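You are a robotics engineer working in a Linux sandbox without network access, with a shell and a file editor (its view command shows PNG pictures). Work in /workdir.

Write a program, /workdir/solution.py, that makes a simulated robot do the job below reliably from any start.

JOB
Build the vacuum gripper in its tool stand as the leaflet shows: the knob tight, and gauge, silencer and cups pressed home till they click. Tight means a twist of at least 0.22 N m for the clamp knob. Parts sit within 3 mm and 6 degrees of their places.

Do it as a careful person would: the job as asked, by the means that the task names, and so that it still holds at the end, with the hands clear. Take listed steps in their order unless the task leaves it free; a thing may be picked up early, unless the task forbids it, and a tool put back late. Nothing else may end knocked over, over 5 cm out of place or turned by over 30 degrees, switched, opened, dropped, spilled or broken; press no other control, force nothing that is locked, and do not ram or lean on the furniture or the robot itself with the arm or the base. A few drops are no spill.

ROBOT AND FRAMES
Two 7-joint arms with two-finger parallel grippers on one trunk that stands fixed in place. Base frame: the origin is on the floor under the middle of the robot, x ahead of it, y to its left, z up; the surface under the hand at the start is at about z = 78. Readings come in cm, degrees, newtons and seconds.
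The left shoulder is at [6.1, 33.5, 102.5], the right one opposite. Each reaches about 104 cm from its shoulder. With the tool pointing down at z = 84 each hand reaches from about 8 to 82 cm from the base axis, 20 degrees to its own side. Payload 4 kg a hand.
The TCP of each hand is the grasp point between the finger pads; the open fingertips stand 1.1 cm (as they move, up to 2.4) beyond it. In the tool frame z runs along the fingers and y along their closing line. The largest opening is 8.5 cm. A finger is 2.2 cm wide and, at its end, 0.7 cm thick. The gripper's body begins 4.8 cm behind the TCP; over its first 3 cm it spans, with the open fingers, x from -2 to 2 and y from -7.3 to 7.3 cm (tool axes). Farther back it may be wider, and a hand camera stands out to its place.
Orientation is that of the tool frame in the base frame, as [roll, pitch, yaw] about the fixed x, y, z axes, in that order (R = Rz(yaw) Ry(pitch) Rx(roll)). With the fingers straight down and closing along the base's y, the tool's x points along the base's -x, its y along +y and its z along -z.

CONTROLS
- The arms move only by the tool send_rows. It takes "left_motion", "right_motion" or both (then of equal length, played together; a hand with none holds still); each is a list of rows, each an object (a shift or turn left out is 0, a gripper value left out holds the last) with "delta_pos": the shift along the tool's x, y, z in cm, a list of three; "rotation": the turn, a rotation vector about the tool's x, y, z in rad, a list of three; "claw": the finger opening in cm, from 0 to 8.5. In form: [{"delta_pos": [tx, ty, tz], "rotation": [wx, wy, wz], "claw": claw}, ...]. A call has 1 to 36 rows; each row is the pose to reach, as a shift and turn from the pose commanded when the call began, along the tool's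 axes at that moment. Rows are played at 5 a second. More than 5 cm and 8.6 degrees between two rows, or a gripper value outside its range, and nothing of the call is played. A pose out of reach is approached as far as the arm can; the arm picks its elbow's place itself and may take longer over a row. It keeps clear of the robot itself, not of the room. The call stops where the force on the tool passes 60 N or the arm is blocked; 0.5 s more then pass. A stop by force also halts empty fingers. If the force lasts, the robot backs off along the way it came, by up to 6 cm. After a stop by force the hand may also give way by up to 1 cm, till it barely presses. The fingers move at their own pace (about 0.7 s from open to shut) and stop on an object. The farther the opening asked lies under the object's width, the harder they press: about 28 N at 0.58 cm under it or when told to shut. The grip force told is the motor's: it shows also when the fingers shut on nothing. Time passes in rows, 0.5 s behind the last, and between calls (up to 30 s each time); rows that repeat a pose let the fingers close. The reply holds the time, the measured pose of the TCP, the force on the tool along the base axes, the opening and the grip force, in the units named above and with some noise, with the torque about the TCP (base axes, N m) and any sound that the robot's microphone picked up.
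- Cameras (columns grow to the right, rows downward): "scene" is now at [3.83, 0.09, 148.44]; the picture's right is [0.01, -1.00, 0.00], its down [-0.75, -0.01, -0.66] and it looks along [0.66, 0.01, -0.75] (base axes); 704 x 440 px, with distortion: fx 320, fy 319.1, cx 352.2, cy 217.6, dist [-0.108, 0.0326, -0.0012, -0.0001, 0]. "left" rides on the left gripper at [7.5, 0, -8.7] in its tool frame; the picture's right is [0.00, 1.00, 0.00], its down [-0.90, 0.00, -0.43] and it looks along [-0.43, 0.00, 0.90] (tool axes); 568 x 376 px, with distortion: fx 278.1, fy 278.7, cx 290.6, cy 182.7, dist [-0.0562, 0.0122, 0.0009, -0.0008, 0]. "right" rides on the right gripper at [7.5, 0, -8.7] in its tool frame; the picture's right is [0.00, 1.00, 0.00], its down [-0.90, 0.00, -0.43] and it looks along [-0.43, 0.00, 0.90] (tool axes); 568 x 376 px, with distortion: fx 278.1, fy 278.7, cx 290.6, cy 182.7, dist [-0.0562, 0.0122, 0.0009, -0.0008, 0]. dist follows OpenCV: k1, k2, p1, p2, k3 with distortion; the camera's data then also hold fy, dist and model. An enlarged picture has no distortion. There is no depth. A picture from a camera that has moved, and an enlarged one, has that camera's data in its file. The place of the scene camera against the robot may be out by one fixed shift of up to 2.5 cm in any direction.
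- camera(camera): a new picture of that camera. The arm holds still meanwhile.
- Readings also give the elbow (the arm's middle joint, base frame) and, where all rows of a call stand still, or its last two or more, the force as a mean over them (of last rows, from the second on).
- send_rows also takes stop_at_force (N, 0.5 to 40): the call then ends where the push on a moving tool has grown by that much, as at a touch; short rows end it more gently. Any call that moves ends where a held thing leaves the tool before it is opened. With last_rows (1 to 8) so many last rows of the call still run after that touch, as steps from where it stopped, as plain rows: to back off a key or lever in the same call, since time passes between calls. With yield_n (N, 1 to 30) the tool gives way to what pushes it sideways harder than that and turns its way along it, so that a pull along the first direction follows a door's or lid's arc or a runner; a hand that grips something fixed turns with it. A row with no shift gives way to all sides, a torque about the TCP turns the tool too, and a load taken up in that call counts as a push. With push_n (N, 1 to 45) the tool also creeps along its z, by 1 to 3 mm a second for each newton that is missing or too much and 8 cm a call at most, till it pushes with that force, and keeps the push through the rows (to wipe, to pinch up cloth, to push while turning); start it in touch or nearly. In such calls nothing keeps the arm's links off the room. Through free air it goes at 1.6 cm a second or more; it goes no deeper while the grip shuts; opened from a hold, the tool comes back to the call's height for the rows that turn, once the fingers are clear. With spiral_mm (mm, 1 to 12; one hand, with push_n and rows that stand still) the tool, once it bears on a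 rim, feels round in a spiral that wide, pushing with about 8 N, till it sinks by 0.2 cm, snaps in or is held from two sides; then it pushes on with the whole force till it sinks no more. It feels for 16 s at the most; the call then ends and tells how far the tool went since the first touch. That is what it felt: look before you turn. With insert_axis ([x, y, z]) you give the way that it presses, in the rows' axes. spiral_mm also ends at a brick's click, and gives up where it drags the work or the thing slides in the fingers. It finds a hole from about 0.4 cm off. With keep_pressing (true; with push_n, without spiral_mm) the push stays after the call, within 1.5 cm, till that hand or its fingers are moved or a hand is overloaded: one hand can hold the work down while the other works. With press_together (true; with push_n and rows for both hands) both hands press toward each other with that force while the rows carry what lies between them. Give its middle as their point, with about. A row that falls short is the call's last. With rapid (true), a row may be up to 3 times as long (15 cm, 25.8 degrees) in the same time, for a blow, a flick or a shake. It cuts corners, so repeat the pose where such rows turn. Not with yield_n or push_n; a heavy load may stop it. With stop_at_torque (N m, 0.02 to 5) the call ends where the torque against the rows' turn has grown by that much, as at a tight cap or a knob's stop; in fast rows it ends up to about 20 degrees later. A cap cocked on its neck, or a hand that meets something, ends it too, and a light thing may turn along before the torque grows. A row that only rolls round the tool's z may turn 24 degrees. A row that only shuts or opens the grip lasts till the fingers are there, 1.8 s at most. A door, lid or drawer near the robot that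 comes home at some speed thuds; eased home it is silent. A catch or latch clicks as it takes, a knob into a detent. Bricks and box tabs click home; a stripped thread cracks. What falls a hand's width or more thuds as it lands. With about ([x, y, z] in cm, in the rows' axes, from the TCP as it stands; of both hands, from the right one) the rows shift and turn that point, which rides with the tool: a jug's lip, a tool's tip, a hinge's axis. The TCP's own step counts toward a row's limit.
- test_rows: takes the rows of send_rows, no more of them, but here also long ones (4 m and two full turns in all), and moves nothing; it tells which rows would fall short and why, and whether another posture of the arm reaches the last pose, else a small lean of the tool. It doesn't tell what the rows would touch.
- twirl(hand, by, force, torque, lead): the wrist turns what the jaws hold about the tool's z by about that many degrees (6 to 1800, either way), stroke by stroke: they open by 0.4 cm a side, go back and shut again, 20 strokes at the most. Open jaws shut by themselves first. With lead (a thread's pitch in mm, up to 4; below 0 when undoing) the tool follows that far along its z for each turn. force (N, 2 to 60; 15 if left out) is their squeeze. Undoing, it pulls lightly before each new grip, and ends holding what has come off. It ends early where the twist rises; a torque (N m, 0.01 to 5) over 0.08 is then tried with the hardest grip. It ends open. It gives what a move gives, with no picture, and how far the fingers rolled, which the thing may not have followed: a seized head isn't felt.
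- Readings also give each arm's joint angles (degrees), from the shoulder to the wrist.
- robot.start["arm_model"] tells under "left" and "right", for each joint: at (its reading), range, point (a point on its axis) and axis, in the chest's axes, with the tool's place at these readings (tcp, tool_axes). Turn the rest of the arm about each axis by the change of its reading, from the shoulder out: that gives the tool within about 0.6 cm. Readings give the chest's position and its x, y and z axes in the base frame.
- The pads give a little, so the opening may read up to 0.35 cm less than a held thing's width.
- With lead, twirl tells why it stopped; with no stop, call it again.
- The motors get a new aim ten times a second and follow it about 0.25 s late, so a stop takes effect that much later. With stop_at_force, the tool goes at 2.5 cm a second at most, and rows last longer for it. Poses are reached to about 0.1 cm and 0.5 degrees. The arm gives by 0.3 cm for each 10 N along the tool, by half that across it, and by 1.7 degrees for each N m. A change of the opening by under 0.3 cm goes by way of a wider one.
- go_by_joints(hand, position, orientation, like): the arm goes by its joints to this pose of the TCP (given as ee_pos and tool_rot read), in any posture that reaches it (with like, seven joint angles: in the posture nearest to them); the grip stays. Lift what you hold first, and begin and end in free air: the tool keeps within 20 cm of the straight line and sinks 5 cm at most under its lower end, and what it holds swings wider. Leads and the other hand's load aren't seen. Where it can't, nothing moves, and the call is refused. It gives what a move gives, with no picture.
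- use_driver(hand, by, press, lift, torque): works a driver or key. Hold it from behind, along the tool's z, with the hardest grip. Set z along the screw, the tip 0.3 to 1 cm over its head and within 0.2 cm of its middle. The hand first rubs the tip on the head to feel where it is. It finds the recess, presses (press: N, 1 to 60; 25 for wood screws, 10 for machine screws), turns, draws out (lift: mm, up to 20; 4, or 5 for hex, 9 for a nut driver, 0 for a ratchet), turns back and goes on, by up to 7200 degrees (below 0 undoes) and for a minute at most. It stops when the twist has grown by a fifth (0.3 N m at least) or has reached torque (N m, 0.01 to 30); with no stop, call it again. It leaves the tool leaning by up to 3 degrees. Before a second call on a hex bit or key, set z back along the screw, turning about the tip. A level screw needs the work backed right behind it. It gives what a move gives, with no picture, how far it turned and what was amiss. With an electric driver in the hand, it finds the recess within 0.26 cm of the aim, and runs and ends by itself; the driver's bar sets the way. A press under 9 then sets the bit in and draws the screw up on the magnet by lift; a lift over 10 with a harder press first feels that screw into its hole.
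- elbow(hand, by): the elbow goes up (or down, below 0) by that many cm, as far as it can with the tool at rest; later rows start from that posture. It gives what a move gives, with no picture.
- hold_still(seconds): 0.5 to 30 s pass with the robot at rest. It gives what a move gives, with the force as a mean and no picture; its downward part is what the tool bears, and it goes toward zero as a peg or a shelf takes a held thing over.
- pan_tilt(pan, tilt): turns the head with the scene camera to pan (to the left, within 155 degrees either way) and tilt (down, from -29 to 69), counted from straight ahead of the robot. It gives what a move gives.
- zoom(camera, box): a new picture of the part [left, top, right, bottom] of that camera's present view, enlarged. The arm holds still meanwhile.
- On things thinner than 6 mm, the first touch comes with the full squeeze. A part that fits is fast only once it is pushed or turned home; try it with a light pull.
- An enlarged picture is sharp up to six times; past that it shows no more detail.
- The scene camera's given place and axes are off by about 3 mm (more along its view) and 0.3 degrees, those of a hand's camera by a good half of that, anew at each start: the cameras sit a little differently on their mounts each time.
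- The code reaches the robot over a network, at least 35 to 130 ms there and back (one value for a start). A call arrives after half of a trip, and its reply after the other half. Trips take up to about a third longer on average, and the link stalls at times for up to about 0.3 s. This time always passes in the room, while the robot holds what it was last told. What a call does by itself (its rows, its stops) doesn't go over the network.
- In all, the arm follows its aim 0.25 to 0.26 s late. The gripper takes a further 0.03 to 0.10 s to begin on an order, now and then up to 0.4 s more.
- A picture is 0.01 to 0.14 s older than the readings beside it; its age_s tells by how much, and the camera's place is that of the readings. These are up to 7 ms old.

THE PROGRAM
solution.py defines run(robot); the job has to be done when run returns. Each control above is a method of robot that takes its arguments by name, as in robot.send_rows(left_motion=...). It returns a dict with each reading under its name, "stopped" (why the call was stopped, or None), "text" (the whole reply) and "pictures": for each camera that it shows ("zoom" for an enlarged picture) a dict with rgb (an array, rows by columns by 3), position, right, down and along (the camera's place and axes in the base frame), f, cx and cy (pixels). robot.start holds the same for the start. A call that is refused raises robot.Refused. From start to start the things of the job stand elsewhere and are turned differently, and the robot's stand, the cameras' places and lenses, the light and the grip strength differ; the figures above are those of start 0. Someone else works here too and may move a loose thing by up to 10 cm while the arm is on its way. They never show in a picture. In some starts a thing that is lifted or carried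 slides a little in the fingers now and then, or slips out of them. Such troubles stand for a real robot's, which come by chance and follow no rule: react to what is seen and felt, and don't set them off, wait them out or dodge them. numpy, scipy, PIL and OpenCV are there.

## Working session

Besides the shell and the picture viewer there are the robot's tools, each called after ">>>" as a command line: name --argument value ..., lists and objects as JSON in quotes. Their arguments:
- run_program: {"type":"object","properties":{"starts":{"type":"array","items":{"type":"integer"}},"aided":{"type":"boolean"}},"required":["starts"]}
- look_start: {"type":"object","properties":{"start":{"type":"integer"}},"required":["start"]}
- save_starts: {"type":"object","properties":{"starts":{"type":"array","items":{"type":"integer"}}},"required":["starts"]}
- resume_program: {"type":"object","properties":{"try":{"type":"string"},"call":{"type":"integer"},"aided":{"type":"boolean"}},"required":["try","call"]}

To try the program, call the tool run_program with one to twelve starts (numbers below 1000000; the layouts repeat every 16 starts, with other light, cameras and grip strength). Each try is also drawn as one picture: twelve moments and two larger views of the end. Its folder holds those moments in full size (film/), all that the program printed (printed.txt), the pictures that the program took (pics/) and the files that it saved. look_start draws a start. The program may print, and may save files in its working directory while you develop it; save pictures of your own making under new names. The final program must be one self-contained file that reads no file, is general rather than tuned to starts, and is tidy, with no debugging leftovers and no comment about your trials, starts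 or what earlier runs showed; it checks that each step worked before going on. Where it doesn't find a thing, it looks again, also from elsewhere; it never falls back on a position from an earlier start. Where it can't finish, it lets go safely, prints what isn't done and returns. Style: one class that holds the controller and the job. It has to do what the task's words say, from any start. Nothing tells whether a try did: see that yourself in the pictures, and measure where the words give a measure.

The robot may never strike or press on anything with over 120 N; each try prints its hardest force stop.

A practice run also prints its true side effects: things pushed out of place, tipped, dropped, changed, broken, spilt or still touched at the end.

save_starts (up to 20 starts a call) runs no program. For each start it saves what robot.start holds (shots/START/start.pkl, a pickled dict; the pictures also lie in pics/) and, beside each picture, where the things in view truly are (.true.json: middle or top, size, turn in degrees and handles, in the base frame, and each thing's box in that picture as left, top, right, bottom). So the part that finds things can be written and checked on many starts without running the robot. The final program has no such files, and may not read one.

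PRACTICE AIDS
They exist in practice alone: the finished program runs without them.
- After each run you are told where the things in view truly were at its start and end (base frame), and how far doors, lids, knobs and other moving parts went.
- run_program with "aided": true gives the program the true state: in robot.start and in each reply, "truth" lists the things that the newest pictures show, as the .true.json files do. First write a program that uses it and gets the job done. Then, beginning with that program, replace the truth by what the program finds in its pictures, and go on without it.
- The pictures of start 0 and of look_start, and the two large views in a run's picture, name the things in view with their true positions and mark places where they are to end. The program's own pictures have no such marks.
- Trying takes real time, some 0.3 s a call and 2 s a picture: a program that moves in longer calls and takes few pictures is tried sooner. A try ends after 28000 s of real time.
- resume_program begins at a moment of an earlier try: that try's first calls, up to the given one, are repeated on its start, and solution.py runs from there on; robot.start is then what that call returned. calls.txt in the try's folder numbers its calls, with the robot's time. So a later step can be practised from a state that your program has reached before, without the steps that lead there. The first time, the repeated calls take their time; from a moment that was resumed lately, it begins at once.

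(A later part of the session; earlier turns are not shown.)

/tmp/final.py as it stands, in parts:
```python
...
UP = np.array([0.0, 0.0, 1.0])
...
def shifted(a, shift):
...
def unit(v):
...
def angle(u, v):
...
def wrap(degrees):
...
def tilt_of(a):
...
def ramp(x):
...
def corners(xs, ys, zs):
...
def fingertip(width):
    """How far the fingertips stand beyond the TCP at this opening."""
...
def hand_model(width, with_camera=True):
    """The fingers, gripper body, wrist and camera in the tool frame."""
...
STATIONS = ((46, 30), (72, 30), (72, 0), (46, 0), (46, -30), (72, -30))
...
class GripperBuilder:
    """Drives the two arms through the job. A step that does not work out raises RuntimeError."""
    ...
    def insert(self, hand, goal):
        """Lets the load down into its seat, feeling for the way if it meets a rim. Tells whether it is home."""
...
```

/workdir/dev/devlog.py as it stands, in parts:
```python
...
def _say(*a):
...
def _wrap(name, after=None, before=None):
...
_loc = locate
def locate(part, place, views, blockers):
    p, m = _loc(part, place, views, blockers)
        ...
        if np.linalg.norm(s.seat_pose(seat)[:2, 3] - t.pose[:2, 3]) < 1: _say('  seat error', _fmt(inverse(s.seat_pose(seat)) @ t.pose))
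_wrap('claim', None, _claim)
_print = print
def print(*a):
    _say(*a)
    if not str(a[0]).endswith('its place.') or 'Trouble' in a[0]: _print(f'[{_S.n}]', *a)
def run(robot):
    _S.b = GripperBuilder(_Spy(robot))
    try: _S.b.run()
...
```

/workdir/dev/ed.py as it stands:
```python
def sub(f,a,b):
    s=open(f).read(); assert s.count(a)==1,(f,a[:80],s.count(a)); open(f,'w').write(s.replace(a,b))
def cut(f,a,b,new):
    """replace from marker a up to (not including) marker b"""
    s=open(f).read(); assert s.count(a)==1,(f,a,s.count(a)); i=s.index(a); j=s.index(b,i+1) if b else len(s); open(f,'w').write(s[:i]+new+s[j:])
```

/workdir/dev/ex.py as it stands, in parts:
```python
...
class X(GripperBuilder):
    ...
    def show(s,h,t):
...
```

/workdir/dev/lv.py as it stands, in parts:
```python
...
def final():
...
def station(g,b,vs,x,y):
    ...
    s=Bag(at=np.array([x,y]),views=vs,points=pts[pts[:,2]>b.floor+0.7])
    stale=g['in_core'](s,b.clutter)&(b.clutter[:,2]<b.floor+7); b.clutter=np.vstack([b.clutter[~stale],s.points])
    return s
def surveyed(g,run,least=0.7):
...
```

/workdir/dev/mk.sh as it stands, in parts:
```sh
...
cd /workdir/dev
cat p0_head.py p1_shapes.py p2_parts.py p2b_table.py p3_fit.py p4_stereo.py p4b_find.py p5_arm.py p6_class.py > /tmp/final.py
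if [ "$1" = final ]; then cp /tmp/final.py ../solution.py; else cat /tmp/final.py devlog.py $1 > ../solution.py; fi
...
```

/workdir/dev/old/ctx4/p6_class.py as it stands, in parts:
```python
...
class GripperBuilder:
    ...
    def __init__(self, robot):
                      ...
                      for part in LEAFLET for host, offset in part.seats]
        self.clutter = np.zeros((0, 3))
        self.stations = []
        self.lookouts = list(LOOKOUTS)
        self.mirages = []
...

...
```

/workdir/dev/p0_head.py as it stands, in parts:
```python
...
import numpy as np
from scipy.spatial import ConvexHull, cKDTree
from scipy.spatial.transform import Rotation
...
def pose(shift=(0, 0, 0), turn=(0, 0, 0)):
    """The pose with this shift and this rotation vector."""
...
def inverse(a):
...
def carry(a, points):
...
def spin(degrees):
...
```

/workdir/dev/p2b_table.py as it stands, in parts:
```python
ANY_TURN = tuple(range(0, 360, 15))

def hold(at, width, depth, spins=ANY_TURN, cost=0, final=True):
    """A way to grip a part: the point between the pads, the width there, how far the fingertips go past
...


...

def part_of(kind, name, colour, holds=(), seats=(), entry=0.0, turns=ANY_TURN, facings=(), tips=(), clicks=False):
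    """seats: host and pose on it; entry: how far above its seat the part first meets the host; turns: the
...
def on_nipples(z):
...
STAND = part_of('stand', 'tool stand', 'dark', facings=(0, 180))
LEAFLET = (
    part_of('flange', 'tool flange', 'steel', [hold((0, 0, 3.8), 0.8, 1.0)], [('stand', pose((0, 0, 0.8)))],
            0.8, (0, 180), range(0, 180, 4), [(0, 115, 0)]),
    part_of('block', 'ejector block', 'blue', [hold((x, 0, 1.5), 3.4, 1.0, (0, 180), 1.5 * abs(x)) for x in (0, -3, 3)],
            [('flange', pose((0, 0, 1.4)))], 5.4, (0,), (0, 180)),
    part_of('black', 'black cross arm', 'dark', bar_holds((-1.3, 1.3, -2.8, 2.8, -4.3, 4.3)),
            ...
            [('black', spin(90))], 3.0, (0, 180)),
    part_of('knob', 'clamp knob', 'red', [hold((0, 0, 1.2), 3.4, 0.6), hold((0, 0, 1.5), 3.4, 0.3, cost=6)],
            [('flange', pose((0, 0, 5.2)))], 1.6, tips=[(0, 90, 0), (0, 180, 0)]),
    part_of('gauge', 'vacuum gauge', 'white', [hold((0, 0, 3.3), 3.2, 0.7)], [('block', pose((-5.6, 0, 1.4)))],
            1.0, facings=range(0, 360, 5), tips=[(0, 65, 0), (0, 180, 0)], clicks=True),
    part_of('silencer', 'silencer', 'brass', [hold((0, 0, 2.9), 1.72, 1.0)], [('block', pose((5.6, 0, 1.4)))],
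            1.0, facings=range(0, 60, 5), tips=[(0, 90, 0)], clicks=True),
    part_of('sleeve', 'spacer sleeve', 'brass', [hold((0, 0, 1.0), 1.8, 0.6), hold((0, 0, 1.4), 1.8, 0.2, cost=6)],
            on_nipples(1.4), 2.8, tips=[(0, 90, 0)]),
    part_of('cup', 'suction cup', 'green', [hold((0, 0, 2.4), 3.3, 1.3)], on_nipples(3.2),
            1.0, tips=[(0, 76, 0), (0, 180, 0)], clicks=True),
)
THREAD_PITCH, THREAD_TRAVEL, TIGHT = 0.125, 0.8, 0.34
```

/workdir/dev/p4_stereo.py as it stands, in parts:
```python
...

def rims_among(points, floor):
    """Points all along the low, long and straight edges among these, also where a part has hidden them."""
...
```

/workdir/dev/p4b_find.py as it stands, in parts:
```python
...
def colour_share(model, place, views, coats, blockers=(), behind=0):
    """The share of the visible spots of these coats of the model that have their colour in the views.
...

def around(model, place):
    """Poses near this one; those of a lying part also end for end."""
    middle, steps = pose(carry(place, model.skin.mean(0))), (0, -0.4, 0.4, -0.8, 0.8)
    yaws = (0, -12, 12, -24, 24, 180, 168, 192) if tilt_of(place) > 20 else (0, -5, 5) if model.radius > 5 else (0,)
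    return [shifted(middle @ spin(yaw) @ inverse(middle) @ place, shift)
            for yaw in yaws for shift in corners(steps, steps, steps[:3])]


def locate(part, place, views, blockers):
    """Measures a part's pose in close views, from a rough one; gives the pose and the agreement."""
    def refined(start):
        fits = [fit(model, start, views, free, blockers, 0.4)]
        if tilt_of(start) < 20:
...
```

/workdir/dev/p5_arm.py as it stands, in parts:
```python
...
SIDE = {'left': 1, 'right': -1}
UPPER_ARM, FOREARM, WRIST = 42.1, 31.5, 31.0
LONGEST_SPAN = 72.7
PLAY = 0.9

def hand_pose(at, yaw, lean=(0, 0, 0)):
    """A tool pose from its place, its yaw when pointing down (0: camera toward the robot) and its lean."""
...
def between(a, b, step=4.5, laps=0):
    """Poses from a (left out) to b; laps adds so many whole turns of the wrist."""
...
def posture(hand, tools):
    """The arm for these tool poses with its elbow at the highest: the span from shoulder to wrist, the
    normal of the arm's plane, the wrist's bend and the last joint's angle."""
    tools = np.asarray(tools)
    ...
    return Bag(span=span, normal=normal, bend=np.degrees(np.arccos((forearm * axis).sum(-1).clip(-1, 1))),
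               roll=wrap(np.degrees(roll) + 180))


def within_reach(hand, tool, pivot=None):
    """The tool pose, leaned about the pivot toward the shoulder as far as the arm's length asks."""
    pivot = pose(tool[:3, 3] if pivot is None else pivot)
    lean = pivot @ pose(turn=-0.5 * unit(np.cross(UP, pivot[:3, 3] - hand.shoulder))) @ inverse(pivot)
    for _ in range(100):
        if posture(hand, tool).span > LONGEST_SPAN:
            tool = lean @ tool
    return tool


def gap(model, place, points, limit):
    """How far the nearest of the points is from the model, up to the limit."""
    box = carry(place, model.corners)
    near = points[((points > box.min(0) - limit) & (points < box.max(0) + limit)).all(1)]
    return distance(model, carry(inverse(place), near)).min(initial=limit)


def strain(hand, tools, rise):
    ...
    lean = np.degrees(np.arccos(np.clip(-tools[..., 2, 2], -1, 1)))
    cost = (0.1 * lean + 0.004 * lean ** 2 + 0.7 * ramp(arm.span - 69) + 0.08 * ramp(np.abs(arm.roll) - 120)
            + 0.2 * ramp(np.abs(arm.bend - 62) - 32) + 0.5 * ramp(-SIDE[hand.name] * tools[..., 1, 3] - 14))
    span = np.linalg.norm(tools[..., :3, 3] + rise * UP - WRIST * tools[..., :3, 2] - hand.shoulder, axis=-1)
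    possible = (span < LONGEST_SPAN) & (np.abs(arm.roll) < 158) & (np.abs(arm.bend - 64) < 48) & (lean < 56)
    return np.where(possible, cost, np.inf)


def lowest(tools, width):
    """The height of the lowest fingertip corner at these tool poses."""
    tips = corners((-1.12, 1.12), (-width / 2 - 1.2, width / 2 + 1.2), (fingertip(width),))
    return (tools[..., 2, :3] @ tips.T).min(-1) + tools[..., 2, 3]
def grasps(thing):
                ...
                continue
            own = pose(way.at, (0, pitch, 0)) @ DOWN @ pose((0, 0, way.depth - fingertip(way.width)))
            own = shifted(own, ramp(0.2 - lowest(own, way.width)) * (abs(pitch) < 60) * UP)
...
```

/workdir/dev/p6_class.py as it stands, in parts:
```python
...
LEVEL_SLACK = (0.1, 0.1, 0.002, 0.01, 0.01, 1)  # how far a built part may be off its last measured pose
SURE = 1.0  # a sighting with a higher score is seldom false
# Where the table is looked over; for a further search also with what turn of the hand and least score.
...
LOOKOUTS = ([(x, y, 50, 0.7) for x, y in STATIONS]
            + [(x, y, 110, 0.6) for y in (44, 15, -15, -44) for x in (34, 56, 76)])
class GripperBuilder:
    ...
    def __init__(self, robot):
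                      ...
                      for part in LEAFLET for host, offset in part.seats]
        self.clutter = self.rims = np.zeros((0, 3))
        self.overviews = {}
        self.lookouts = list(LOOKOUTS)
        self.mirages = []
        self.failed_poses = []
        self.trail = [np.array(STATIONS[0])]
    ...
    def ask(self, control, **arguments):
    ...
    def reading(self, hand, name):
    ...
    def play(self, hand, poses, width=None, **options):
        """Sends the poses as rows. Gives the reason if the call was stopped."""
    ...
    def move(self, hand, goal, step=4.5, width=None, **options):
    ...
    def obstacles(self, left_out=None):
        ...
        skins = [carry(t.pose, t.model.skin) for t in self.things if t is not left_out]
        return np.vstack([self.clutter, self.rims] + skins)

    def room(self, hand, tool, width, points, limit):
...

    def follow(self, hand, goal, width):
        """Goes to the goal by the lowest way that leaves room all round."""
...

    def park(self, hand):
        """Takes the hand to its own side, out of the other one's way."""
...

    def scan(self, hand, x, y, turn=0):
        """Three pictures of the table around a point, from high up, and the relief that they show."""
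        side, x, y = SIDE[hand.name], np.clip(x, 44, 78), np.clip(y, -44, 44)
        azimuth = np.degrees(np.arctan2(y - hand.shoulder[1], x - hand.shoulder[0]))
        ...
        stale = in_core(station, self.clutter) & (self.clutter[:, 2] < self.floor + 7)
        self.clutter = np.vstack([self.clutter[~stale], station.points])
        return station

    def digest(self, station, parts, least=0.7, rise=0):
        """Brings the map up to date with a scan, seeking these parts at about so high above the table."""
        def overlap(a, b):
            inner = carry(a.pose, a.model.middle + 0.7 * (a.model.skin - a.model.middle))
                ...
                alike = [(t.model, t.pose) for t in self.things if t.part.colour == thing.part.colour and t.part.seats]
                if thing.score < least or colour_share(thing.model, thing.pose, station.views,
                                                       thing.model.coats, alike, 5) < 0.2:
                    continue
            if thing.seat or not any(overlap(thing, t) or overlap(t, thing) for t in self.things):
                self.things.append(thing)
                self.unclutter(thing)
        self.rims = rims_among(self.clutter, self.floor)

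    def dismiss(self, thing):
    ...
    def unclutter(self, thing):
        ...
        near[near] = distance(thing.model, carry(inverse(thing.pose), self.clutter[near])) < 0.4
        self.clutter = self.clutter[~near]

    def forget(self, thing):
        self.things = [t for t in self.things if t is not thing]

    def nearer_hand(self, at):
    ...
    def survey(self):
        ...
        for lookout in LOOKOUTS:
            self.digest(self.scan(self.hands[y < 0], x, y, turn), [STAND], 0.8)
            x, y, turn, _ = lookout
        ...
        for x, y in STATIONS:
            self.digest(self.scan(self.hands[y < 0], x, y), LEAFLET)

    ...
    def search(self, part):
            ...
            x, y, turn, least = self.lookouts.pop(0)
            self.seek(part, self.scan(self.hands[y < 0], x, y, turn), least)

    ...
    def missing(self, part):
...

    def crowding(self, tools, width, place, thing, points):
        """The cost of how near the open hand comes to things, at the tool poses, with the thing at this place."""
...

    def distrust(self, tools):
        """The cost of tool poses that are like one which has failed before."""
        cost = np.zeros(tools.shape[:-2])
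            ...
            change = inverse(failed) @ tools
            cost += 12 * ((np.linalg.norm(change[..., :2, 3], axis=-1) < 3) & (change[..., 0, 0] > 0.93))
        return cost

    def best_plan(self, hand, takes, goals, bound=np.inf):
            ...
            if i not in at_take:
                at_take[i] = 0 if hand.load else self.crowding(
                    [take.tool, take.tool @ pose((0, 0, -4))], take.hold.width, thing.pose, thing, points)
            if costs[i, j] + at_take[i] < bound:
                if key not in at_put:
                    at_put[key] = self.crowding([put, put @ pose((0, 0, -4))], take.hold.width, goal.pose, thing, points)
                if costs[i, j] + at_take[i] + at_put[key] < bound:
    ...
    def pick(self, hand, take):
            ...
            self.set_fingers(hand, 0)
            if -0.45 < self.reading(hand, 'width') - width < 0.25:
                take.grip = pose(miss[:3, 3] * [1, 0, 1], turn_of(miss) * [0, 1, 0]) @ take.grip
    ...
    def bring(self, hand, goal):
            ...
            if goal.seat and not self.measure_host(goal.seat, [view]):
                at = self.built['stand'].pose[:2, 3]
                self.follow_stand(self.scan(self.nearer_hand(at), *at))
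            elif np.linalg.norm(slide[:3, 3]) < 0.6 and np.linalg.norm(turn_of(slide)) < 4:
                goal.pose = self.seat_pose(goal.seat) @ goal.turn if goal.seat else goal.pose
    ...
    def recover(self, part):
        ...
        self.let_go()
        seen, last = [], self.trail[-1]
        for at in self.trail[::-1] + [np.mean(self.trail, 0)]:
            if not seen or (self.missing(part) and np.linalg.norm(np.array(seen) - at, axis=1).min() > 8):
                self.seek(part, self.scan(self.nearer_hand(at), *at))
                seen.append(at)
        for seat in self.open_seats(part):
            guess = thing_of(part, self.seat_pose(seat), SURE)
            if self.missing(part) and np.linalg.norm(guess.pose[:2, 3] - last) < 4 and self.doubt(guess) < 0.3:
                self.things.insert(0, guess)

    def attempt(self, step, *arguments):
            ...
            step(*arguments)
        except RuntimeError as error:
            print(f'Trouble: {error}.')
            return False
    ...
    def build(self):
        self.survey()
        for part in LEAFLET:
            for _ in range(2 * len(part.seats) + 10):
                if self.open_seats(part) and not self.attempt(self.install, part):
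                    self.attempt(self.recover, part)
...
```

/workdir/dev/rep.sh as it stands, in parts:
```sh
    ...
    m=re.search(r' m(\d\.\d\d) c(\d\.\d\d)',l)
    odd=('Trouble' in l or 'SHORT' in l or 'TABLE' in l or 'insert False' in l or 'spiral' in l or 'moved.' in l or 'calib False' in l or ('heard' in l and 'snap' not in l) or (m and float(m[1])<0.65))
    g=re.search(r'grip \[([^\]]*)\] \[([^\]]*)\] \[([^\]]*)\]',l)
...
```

```bash
cd /workdir/dev; mkdir -p old/ctx5; cp p*.py devlog.py old/ctx5/; python3 - <<'E'
from ed import *
# trays
cut('p4_stereo.py','def rims_among(points, floor):',None,'''def off_rim(tray, points):
    """How far the points are outside of the middle of the tray's wall, seen from above."""
    return (np.abs(carry(inverse(tray), points)[:, :2]) - TRAY_HALF).max(1)


def rim_of(tray):
    """Points along the inner and the outer edge of the tray's rim."""
    halves = [TRAY_HALF + side * TRAY_WALL / 2 for side in (-1, 1)]
    quarters = [np.linspace(start, half, 50) for half in halves for start in np.diag(half)]
    flat = np.vstack([np.vstack(quarters) * (x, y) for x in (-1, 1) for y in (-1, 1)])
    return carry(tray, np.c_[flat, np.full(len(flat), TRAY_HEIGHT)])


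def trays_among(points, floor):
    """The poses of the trays whose rims show among the points."""
    def tray(terms):
        return pose((*terms[:2], floor), (0, 0, terms[2]))

    low = points[np.abs(points[:, 2] - floor - TRAY_HEIGHT) < 0.5]
    cells, patch = corners(np.arange(20, 100, 1 / 3), np.arange(-70, 70, 1 / 3), (0,)), np.arange(-56, 57) / 3
    away = cKDTree(low[:, :2]).query(cells[:, :2], distance_upper_bound=1.5)[0].reshape(240, 420)
    near, patch, scores, found = np.exp(-(away / 0.4) ** 2), corners(patch, patch, (0,)), [], []
    for yaw in range(0, 180, 2):
        outline = (np.abs(off_rim(spin(yaw), patch)) < 1 / 6).reshape(113, 113)
        scores.append(cv2.filter2D(np.float32(near), -1, outline / outline.sum(), borderType=cv2.BORDER_CONSTANT))
    scores = np.reshape(scores, (90, -1))
    while scores.max() > 0.62:
        half_yaw, cell = np.unravel_index(scores.argmax(), scores.shape)
        start = np.r_[cells[cell, :2], 2 * half_yaw]
        rim = low[np.abs(off_rim(tray(start), low)) < 0.8]
        found.append(tray(least_squares(lambda terms: off_rim(tray(terms), rim), start, loss='cauchy', f_scale=0.2).x))
        scores[:, np.linalg.norm(cells - cells[cell], axis=1) < 20] = 0
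    return found


''')
sub('p0_head.py','from scipy.spatial import ConvexHull','from scipy.optimize import least_squares\nfrom scipy.spatial import ConvexHull')
sub('p2b_table.py',"THREAD_PITCH, THREAD_TRAVEL, TIGHT = 0.125, 0.8, 0.34\n","THREAD_PITCH, THREAD_TRAVEL, TIGHT = 0.125, 0.8, 0.34\nTRAY_HALF, TRAY_WALL, TRAY_HEIGHT = np.array([13.87, 11.62]), 0.34, 1.4\n")
f='p6_class.py'
sub(f,"        self.clutter = self.rims = np.zeros((0, 3))\n","        self.clutter = np.zeros((0, 3))\n        self.trays = []\n")
sub(f,'''        return np.vstack([self.clutter, self.rims] + skins)
''','''        clutter = self.clutter
        for tray in self.trays:
            clutter = clutter[(np.abs(off_rim(tray, clutter)) > 0.7) | (clutter[:, 2] > self.floor + 2.2)]
        return np.vstack([clutter] + [rim_of(tray) for tray in self.trays] + skins)
''')
sub(f,"        self.rims = rims_among(self.clutter, self.floor)\n","")
sub(f,'''    def scan(self, hand, x, y, turn=0):
        """Three pictures of the table around a point, from high up, and the relief that they show."""
''','''    def scan(self, x, y, turn=0):
        """Three pictures of the table around a point, from high up, and the relief that they show."""
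        hand = self.nearer_hand((x, y))
''')
sub(f,"        self.clutter = np.vstack([self.clutter[~stale], station.points])\n","        self.clutter = np.vstack([self.clutter[~stale], station.points])\n        self.trays = trays_among(self.clutter, self.floor)\n")
sub(f,"self.digest(self.scan(self.hands[y < 0], x, y, turn), [STAND], 0.8)","self.digest(self.scan(x, y, turn), [STAND], 0.55)")
sub(f,"self.digest(self.scan(self.hands[y < 0], x, y), LEAFLET)","self.digest(self.scan(x, y), LEAFLET)")
sub(f,"self.seek(part, self.scan(self.hands[y < 0], x, y, turn), least)","self.seek(part, self.scan(x, y, turn), least)")
sub(f,'''                at = self.built['stand'].pose[:2, 3]
                self.follow_stand(self.scan(self.nearer_hand(at), *at))
''','''                self.follow_stand(self.scan(*self.built['stand'].pose[:2, 3]))
''')
sub(f,"self.seek(part, self.scan(self.nearer_hand(at), *at))","self.seek(part, self.scan(*at))")
E
cat > t25.py <<'E'
import os; os.environ['OMP_NUM_THREADS']='1'
from lv import *
import time
np.set_printoptions(suppress=True,precision=2,linewidth=200)
g=final()
for f in sorted(glob.glob('cache/*.pkl')):
    d=pickle.load(open(f,'rb')); t0=time.time(); T=g['trays_among'](d['clutter'],d['floor'])
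    print(f[6:-4],f'{time.time()-t0:.1f}s',[(t[:2,3],round(g['heading'](t),1)) for t in T])
print(g['trays_among'](np.zeros((0,3)),78))
E
./mk.sh && python3 t25.py
```

```text
1696 ../solution.py
018_start101 1.8s [(array([ 60.76, -30.48]), 90.2), (array([59.84, 24.31]), 86.1)]
018_start105 1.7s [(array([65.48, 40.27]), 87.9), (array([ 65.49, -15.46]), 90.2)]
018_start110 1.8s [(array([54.25, 41.09]), 97.4), (array([ 55.6 , -15.55]), 90.2)]
018_start97 1.7s [(array([55.64, 26.48]), 90.0), (array([ 55.65, -30.57]), 90.2)]
019_start124 1.8s [(array([65.78, 36.48]), 89.7), (array([ 65.64, -20.46]), 90.2)]
020_start128 1.7s [(array([65.74, 26.45]), 89.8), (array([ 65.83, -30.54]), 90.1)]
020_start130 1.6s [(array([65.75, 36.47]), 90.2), (array([ 65.7 , -20.56]), 89.8)]
020_start131 1.7s [(array([60.67, 26.51]), 89.6), (array([ 60.62, -30.54]), 90.2)]
020_start132 1.8s [(array([ 65.76, -35.56]), 90.2), (array([65.77, 21.39]), 89.5)]
021_start134 1.6s [(array([ 60.67, -25.58]), 89.9), (array([60.61, 31.48]), 89.8)]
021_start135 1.7s [(array([ 59.67, -29.7 ]), 88.0), (array([58.9 , 25.63]), 88.6)]
021_start138 1.7s [(array([ 65.67, -25.56]), 90.1), (array([65.76, 31.49]), 89.7)]
[]
```

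```bash
cd /workdir/dev; python3 - <<'E'
from ed import *
f='p2b_table.py'
cut(f,'def hold(at','def part_of(','''def hold(at, width, depth, spins=ANY_TURN, cost=0, final=True, aside=0):
    """A way to grip a part: the point between the pads, the width there, how far the fingertips go past
    the point, the directions of the closing line, and how far the point is off the pads' middle. With a
    hold that is not final the part is only moved."""
    return Bag(at=at, width=width, depth=depth, spins=spins, cost=cost, final=final, aside=aside)


def bar_holds(places):
    flat = [hold((x, 0, 0.9), 2.2, 0.7, (0, 180), 0.8 * abs(x)) for x in places]
    return flat + [hold((x, 0, 3.0), 0.84, 1.0, (90, 270), 8, final=False) for x in (-7.2, 7.2)]


BLOCK_HOLDS = [hold((x, 0, z), 3.4, depth, (0, 180), cost + 1.5 * abs(x))
               for z, depth, cost in ((1.5, 1.0, 0), (1.9, 0.5, 6)) for x in (0, -3, 3)]
KNOB_HOLDS = [hold((0, 0, 1.2), 3.4, 0.6), hold((0, 0, 1.5), 3.4, 0.3, cost=6)]
SLEEVE_HOLDS = [hold((0, 0, 1.0), 1.8, 0.6), hold((0, 0, 1.4), 1.8, 0.2, cost=6),
                *[hold((0, 0, 1.0), 1.8, 0.6, cost=4, aside=aside) for aside in (-0.65, 0.65)]]
CUP_HOLDS = [hold((0, 0, 2.4), 3.25, 1.3), hold((0, 0, 2.4), 3.25, 0.5, cost=6)]


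''')
sub(f,'''    part_of('block', 'ejector block', 'blue', [hold((x, 0, 1.5), 3.4, 1.0, (0, 180), 1.5 * abs(x)) for x in (0, -3, 3)],
            [('flange', pose((0, 0, 1.4)))], 5.4, (0,), (0, 180)),''','''    part_of('block', 'ejector block', 'blue', BLOCK_HOLDS, [('flange', pose((0, 0, 1.4)))], 5.4, (0,), (0, 180)),''')
sub(f,'''    part_of('knob', 'clamp knob', 'red', [hold((0, 0, 1.2), 3.4, 0.6), hold((0, 0, 1.5), 3.4, 0.3, cost=6)],
            [('flange', pose((0, 0, 5.2)))], 1.6, tips=[(0, 90, 0), (0, 180, 0)]),''','''    part_of('knob', 'clamp knob', 'red', KNOB_HOLDS, [('flange', pose((0, 0, 5.2)))],
            1.6, tips=[(0, 90, 0), (0, 180, 0)]),''')
sub(f,"tips=[(0, 65, 0), (0, 180, 0)]","tips=[(0, 65, 0), (0, 90, 0), (0, 180, 0)]")
sub(f,'''    part_of('sleeve', 'spacer sleeve', 'brass', [hold((0, 0, 1.0), 1.8, 0.6), hold((0, 0, 1.4), 1.8, 0.2, cost=6)],
            on_nipples(1.4), 2.8, tips=[(0, 90, 0)]),''','''    part_of('sleeve', 'spacer sleeve', 'brass', SLEEVE_HOLDS, on_nipples(1.4), 2.8, tips=[(0, 90, 0)]),''')
sub(f,"[hold((0, 0, 2.4), 3.3, 1.3)], on_nipples(3.2)","CUP_HOLDS, on_nipples(3.2)")
f='p5_arm.py'
sub(f,"pose((0, 0, way.depth - fingertip(way.width)))","pose((way.aside, 0, way.depth - fingertip(way.width)))")
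sub(f,'''    normal of the arm's plane, the wrist's bend and the last joint's angle."""''','''    normal of the arm's plane, the wrist's bend, the part of it in that plane, and the last joint's angle."""''')
sub(f,'''               roll=wrap(np.degrees(roll) + 180))''','''               droop=np.degrees(np.arcsin((hinge * normal).sum(-1).clip(-1, 1))), roll=wrap(np.degrees(roll) + 180))''')
cut(f,'def within_reach(','def gap(','''def within_reach(hand, tool, pivot=None):
    """The tool pose, leaned about the pivot as far as the arm's length and the wrist's range ask."""
    pivot = pose(tool[:3, 3] if pivot is None else pivot)
    inward = pivot @ pose(turn=-0.5 * unit(np.cross(UP, pivot[:3, 3] - hand.shoulder))) @ inverse(pivot)
    for _ in range(100):
        arm = posture(hand, tool)
        if arm.span > LONGEST_SPAN or arm.bend > MOST_BEND:
            tool = inward @ tool
        elif arm.droop < LEAST_DROOP:
            tool = inverse(inward) @ tool
        else:
            break
    return tool


''')
sub(f,"LONGEST_SPAN = 72.7\n","LONGEST_SPAN, MOST_BEND, LEAST_DROOP = 72.7, 112, 16\n")
cut(f,"    cost = (0.1 * lean","\n\ndef lowest",'''    cost = (0.1 * lean + 0.004 * lean ** 2 + 0.7 * ramp(arm.span - 69) + 0.08 * ramp(np.abs(arm.roll) - 120)
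            + 0.2 * ramp(arm.bend - 94) + 0.3 * ramp(32 - arm.droop)
            + 0.5 * ramp(-SIDE[hand.name] * tools[..., 1, 3] - 14))
    span = np.linalg.norm(tools[..., :3, 3] + rise * UP - WRIST * tools[..., :3, 2] - hand.shoulder, axis=-1)
    possible = (span < LONGEST_SPAN) & (arm.bend < MOST_BEND) & (arm.droop > LEAST_DROOP)
    return np.where(possible & (np.abs(arm.roll) < 158) & (lean < 56), cost, np.inf)
''')
f='p6_class.py'
cut(f,"    def follow(self, hand, goal, width):","    def park(",'''    def way_to(self, hand, goal, width):
        """The lowest way to the goal that leaves room all round; None if the arm cannot follow it."""
        points, ways, wanted = self.obstacles(hand.load and hand.load.thing), [], 1.4
        opening = max(float(self.reading(hand, 'width')), width or 0)
        for rise, pull in ((0, 0), (2, 0), (4, 0), (7, 0), (4, 14), (8, 14), (12, 0), (12, 20), (18, 25)):
            up, level, down = self.route(hand, goal, max(hand.aim[2, 3], goal[2, 3]) + rise, pull)
            probes = [p for a, b in zip(up[-1:] + level, level) for p in between(a, b, 2.3)]
            room = min(self.room(hand, p, opening, points, wanted) for p in probes)
            ways.append((room - 0.03 * len(ways), up + level + down + [goal]))
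            if room >= wanted:
                break
        poses = max(ways, key=lambda way: way[0])[1]
        return poses if self.can_follow(hand, poses) else None

    def follow(self, hand, goal, width):
        """Goes to the goal. The arm's posture is put right first if it is odd, or if it bars the way."""
        joints, points = self.reading(hand, 'joint angles'), self.obstacles()
        if gap(hand_model(round(width or hand.width, 1)), goal, points[points[:, 2] > self.floor + TALL], 1) < 0.5:
            self.failed_poses.append(goal)
            raise RuntimeError(f'there is no room for the hand at {goal[:3, 3].round()}')
        if abs((self.reading(hand, 'elbow') - hand.shoulder) @ posture(hand, hand.aim).normal) > 7:
            self.ask('elbow', hand=hand.name, by=25)
        poses = joints[5] > 0 and abs(joints[4]) < 100 and self.way_to(hand, goal, width)
        if not poses:
            self.unwind(hand)
            poses = self.way_to(hand, goal, width)
        if not poses or self.play(hand, poses, width) or np.linalg.norm(self.tool(hand)[:3, 3] - goal[:3, 3]) > 0.6:
            self.failed_poses.append(goal)
            raise RuntimeError(f'the {hand.name} hand did not get to {goal[:3, 3].round()}')

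    def unwind(self, hand):
        """Raises the hand, draws it back from the far side of the table, and gives the arm its plain posture."""
        x, y, z = hand.aim[:3, 3]
        self.move(hand, within_reach(hand, shifted(hand.aim, ramp(self.floor + 15 - z) * UP)), 3)
        self.move(hand, within_reach(hand, shifted(hand.aim, (min(55 - x, 0), 0, ramp(self.floor + 24 - hand.aim[2, 3])))))
        self.go_by_joints(hand, hand_pose((44, 30 * SIDE[hand.name], self.floor + 26), 160 * SIDE[hand.name]))

''')
sub(f,"SURE = 1.0  #","TALL = 12  # what stands higher above the table than this is no part of the job\nSURE = 1.0  #")
cut(f,"    def crowding(","    def distrust(",'''    def crowding(self, tool, width, place, thing, points):
        """The cost of how near the hand comes to things as it takes or leaves the thing at this place."""
        shut, model = hand_model(round(width, 1)), hand_model(round(width + PLAY, 1))
        base = carry(place, thing.model.corners)[:, 2].min()
        points, tools = points[points[:, 2] > base + 0.1], [tool @ pose((0, 0, -back)) for back in (0, 3.5, 7)]
        low, tall = points[points[:, 2] < self.floor + TALL], points[points[:, 2] >= self.floor + TALL]
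        clear = min(gap(model, tool, tall, 2.7) for tool in tools)
        if clear < 0.7:
            return np.inf
        room = min(clear - 1.5, gap(shut, tool, low, 1.2), *[gap(model, tool, low, 1.2) for tool in tools],
                   3 * gap(model, tool, carry(place, thing.model.skin), 1),
                   3 * (carry(tool, model.corners)[:, 2].min() - base + 0.4))
        return 5 * ramp(1.2 - room) ** 2 + 40 * ramp(0.3 - room) + 15 * (room < 0.1)

''')
sub(f,'''        """The cost of tool poses that are like one which has failed before."""''','''        """The cost of tool poses that are like one which has failed before, and go as deep."""''')
sub(f,'''            cost += 12 * ((np.linalg.norm(change[..., :2, 3], axis=-1) < 3) & (change[..., 0, 0] > 0.93))
''','''            near = (np.linalg.norm(change[..., :2, 3], axis=-1) < 3.5) & (change[..., 2, 3] > -0.4)
            cost += 12 * (near & (change[..., 0, 0] > 0.93))
''')
sub(f,'''                at_take[i] = 0 if hand.load else self.crowding(
                    [take.tool, take.tool @ pose((0, 0, -4))], take.hold.width, thing.pose, thing, points)
''','''                at_take[i] = 0 if hand.load else self.crowding(take.tool, take.hold.width, thing.pose, thing, points)
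''')
sub(f,"self.crowding([put, put @ pose((0, 0, -4))], take.hold.width, goal.pose, thing, points)","self.crowding(put, take.hold.width, goal.pose, thing, points)")
sub(f,"            if -0.45 < self.reading(hand, 'width') - width < 0.25:","            if 0.78 * width < self.reading(hand, 'width') < width + 0.14:")
# weak sightings
sub(f,'''        """Brings the map up to date with a scan, seeking these parts at about so high above the table."""
''','''        """Brings the map up to date with a scan, seeking these parts at about so high above the table. A
        weak sighting counts only near a place where such a part has been lost."""
''')
sub(f,'''                if thing.score < least or colour_share(thing.model, thing.pose, station.views,
                                                       thing.model.coats, alike, 5) < 0.2:
                    continue
''','''                likely = any(part is thing.part and np.linalg.norm(at - thing.pose[:2, 3]) < 15 for part, at in self.losses)
                if (thing.score < least + 0.25 * (not likely)
                        or colour_share(thing.model, thing.pose, station.views, thing.model.coats, alike, 5) < 0.2):
                    continue
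''')
sub(f,"        self.mirages = []\n","        self.losses = []\n        self.mirages = []\n")
sub(f,"                self.lookouts = list(LOOKOUTS)\n                print(","                print(")
sub(f,'''        for part in LEAFLET:
            for _ in range(2 * len''','''        for part in LEAFLET:
            self.lookouts = list(LOOKOUTS)
            for _ in range(2 * len''')
sub(f,'''        seen, last = [], self.trail[-1]
        for at in self.trail[::-1] + [np.mean(self.trail, 0)]:
            if not seen or (self.missing(part) and np.linalg.norm(np.array(seen) - at, axis=1).min() > 8):
                self.seek(part, self.scan(*at))
                seen.append(at)
''','''        seen, last = [], self.trail[-1]
        self.losses += [(part, at) for at in self.trail]
        for at in self.trail[::-1] + [np.mean(self.trail, 0)]:
            if not seen or (self.missing(part) and np.linalg.norm(np.array(seen) - at, axis=1).min() > 8):
                self.seek(part, self.scan(*at))
                seen.append(at)
        if self.missing(part):
            self.lookouts[:0] = [(*at, turn, 0.6) for turn in (60, 120) for at in seen]
''')
sub(f,'''        except RuntimeError as error:
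            print(f'Trouble''','''        except Exception as error:
            print(f'Trouble''')
f='p4b_find.py'
cut(f,'def around(','def locate(','''def around(model, place):
    """Poses near this one; those of a lying part also end for end, and more or less steep."""
    middle, steps = pose(carry(place, model.skin.mean(0))), (0, -0.4, 0.4, -0.8, 0.8)
    turns = [spin(yaw) for yaw in ((0, -5, 5) if model.radius > 5 else (0,))]
    if tilt_of(place) > 20:
        turns = [spin(yaw) @ pose(turn=tip * unit(np.cross(UP, place[:3, 2])))
                 for yaw in (0, -12, 12, -24, 24, 180, 168, 192) for tip in (0, -18, 18)]
    return [shifted(middle @ turn @ inverse(middle) @ place, shift)
            for turn in turns for shift in corners(steps, steps, steps[:3])]


''')
sub('devlog.py',"def print(*a):\n    _say(*a)\n","def print(*a):\n    _say(*a)\n    import sys, traceback\n    if sys.exc_info()[0] not in (None, RuntimeError): _say('EXC', traceback.format_exc())\n")
sub('devlog.py',"_wrap('claim', None, _claim)","_wrap('claim', None, _claim)\n_wrap('unwind', None, lambda s, h: _say('UNWIND', h.name, s.reading(h, 'joint angles')))")
sub('lv.py',"b.clutter=np.vstack([b.clutter[~stale],s.points])\n","b.clutter=np.vstack([b.clutter[~stale],s.points]); b.trays=g['trays_among'](b.clutter,b.floor)\n")
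sub('rep.sh',"odd=('Trouble' in l","odd=('Trouble' in l or 'UNWIND' in l or 'EXC' in l")
E
./mk.sh; cat t11.py
```

```text
1742 ../solution.py
import os; os.environ['OMP_NUM_THREADS']='1'
from util import *
import time
g={}; exec(compile(open('/tmp/final.py').read(),'final','exec'),g); globals().update(g)
np.set_printoptions(suppress=True,precision=1)
def one(n):
    st=pickle.load(open(f'/workdir/shots/{n}/start.pkl','rb'))
    b=GripperBuilder(Bag(start=st)); b.roughness=lambda p:0
    P={p.kind:p for p in (STAND,)+LEAFLET}
    for t in truth_of(n):
        p=P[t['kind']]; r=resting(p.model,(0,t['tilt'],0))
        q=pose((*t['centre'][:2],max(t['foot_top_z'][0],78)),(0,0,t['yaw']))@r
        b.things.append(thing_of(p,q,1.5))
    b.built['stand']=b.things[0]; b.things[0].seat=True
    for h in b.hands: h.parked=True
    out=[]; t0=time.time(); worst=0
    for p in LEAFLET:
        while b.open_seats(p):
            t=time.time()
            try: o=b.plan(b.loose(p),b.hands)
            except RuntimeError as e: out.append('FAIL '+p.kind); return n,out
            worst=max(worst,time.time()-t)
            for h in b.hands: h.parked=h is not o.hand
            th=o.take.thing; lean=lambda T: round(angle(T[:3,2],-UP))
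            out.append(f"{p.kind[:3]}{o.hand.name[0].upper()}{o.cost:.0f}/{lean(o.take.tool)}"+('' if o.goal.seat else '*'))
            th.pose=o.goal.pose
            if o.goal.seat: th.fast=True; th.pose=b.seat_pose(o.goal.seat); th.seat=o.goal.seat; o.goal.seat.thing=th; b.built[p.kind]=th
            else: th.moves+=1
    return n,out+[f'{time.time()-t0:.0f}s {worst:.1f}']
if __name__=='__main__':
    from multiprocessing import Pool
    with Pool(2) as p:
        for n,o in p.imap(one,range(16)): print(n,*o,flush=True)
```

```bash
cd /workdir/dev; cat > t26.py <<'E'
from lv import *
g=final(); globals().update(g)
for f in sorted(glob.glob('cache/*.pkl')):
    d=pickle.load(open(f,'rb')); st=pickle.load(open('../runs/'+f[6:-4]+'/log.pkl','rb'))[0]
    b=GripperBuilder(Bag(start=st)); P=d['clutter']; P=P[P[:,2]>90]; out=[]
    for h in b.hands: h.parked=True
    for x,y,turn,_ in [(x,y,0,0) for x,y in STATIONS]+LOOKOUTS+[(78,y,t,0) for y in (-30,0,30) for t in (0,60,120)]:
        hand=b.nearer_hand((x,y)); side, x, y = SIDE[hand.name], np.clip(x, 44, 78), np.clip(y, -44, 44)
        azimuth = np.degrees(np.arctan2(y - hand.shoulder[1], x - hand.shoulder[0]))
        station = pose((x, y, 78), (0, 0, side * (ramp(side * azimuth + 20) + turn)))
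        G=[within_reach(hand, station @ hand_pose(at, 0, (0, -12, 0))) for at in ((-16, 5 * side, 33), (-16, -5 * side, 33), (-11, 0, 33))]
        r=min(gap(hand_model(8.5),q,P,9) for q in G); sp=max(posture(hand,q).span for q in G)
        if r<4 or sp>72.8: out.append(f'({x},{y},{turn}):{r:.1f}/{max(angle(q[:3,2],-UP) for q in G):.0f}/{sp:.0f}')
    print(f[6:-4],'top',P[:,2].max().round(),'xmin',P[P[:,2]>100][:,0].min().round(),*out)
E
python3 t26.py
```

```text
Traceback (most recent call last):
  File "/workdir/dev/t26.py", line 14, in <module>
    print(f[6:-4],'top',P[:,2].max().round(),'xmin',P[P[:,2]>100][:,0].min().round(),*out)
                                                    ~~~~~~~~~~~~~~~~~~~~~~^^
ValueError: zero-size array to reduction operation minimum which has no identity
```

```bash
cd /workdir/dev; sed -i 's/P\[P\[:,2\]>100\]\[:,0\].min().round()/P[:,0].min().round()/' t26.py; python3 t26.py | cut -c1-400; python3 - <<'E'
import sys; sys.path.insert(0,'/workdir/dev')
from lv import *
ims=[cv2.imread(f'/workdir/shots/{n}/pics/000_scene.png')[...,::-1] for n in (6,9,11,13)]
cv2.imwrite('/tmp/a.png',np.vstack([np.hstack(ims[:2]),np.hstack(ims[2:])])[...,::-1])
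E
```

```text
018_start101 top 94.0 xmin 90.0 (76,15,110):9.0/42/74 (76,-15,110):9.0/42/74 (76,-44,110):9.0/42/73 (78,-30,120):9.0/41/76 (78,0,120):9.0/40/82 (78,30,120):9.0/41/75
018_start105 top 93.0 xmin 90.0 (76,15,110):9.0/42/73 (76,-15,110):9.0/42/74 (78,-30,120):9.0/41/75 (78,0,120):9.0/40/82 (78,30,120):9.0/41/75
018_start110 top 96.0 xmin 80.0 (76,15,110):9.0/42/74 (76,-15,110):9.0/42/74 (78,-30,120):9.0/41/75 (78,0,120):9.0/40/82 (78,30,120):9.0/41/75
018_start97 top 96.0 xmin 84.0 (76,15,110):9.0/42/74 (76,-15,110):9.0/42/74 (78,-30,120):9.0/41/75 (78,0,120):9.0/40/83 (78,30,120):9.0/41/75
019_start124 top 94.0 xmin 90.0 (76,15,110):9.0/42/74 (76,-15,110):9.0/42/74 (78,-30,120):9.0/41/75 (78,0,120):9.0/40/83 (78,30,120):9.0/41/75
020_start128 top 92.0 xmin 93.0 (76,15,110):9.0/42/74 (76,-15,110):9.0/42/74 (76,-44,110):9.0/42/73 (78,-30,120):9.0/41/75 (78,0,120):9.0/40/82 (78,30,120):9.0/41/75
020_start130 top 94.0 xmin 90.0 (76,15,110):9.0/42/74 (76,-15,110):9.0/42/74 (78,-30,120):9.0/41/75 (78,0,120):9.0/40/83 (78,30,120):9.0/41/75
020_start131 top 94.0 xmin 88.0 (76,15,110):9.0/42/74 (76,-15,110):9.0/42/74 (78,-30,120):9.0/41/75 (78,0,120):9.0/40/82 (78,30,120):9.0/41/75
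020_start132 top 92.0 xmin 93.0 (76,15,110):9.0/42/74 (76,-15,110):9.0/42/73 (78,-30,120):9.0/41/75 (78,0,120):9.0/40/82 (78,30,120):9.0/41/75
021_start134 top 93.0 xmin 90.0 (76,15,110):9.0/42/74 (76,-15,110):9.0/42/74 (76,-44,110):9.0/42/73 (78,-30,120):9.0/41/75 (78,0,120):9.0/40/83 (78,30,120):9.0/41/75
021_start135 top 94.0 xmin 90.0 (76,15,110):9.0/42/74 (76,-15,110):9.0/42/74 (78,-30,120):9.0/41/75 (78,0,120):9.0/40/82 (78,30,120):9.0/41/75
021_start138 top 90.0 xmin 95.0 (76,15,110):9.0/42/74 (76,-15,110):9.0/42/74 (78,-30,120):9.0/41/75 (78,0,120):9.0/40/82 (78,30,120):9.0/41/75
```

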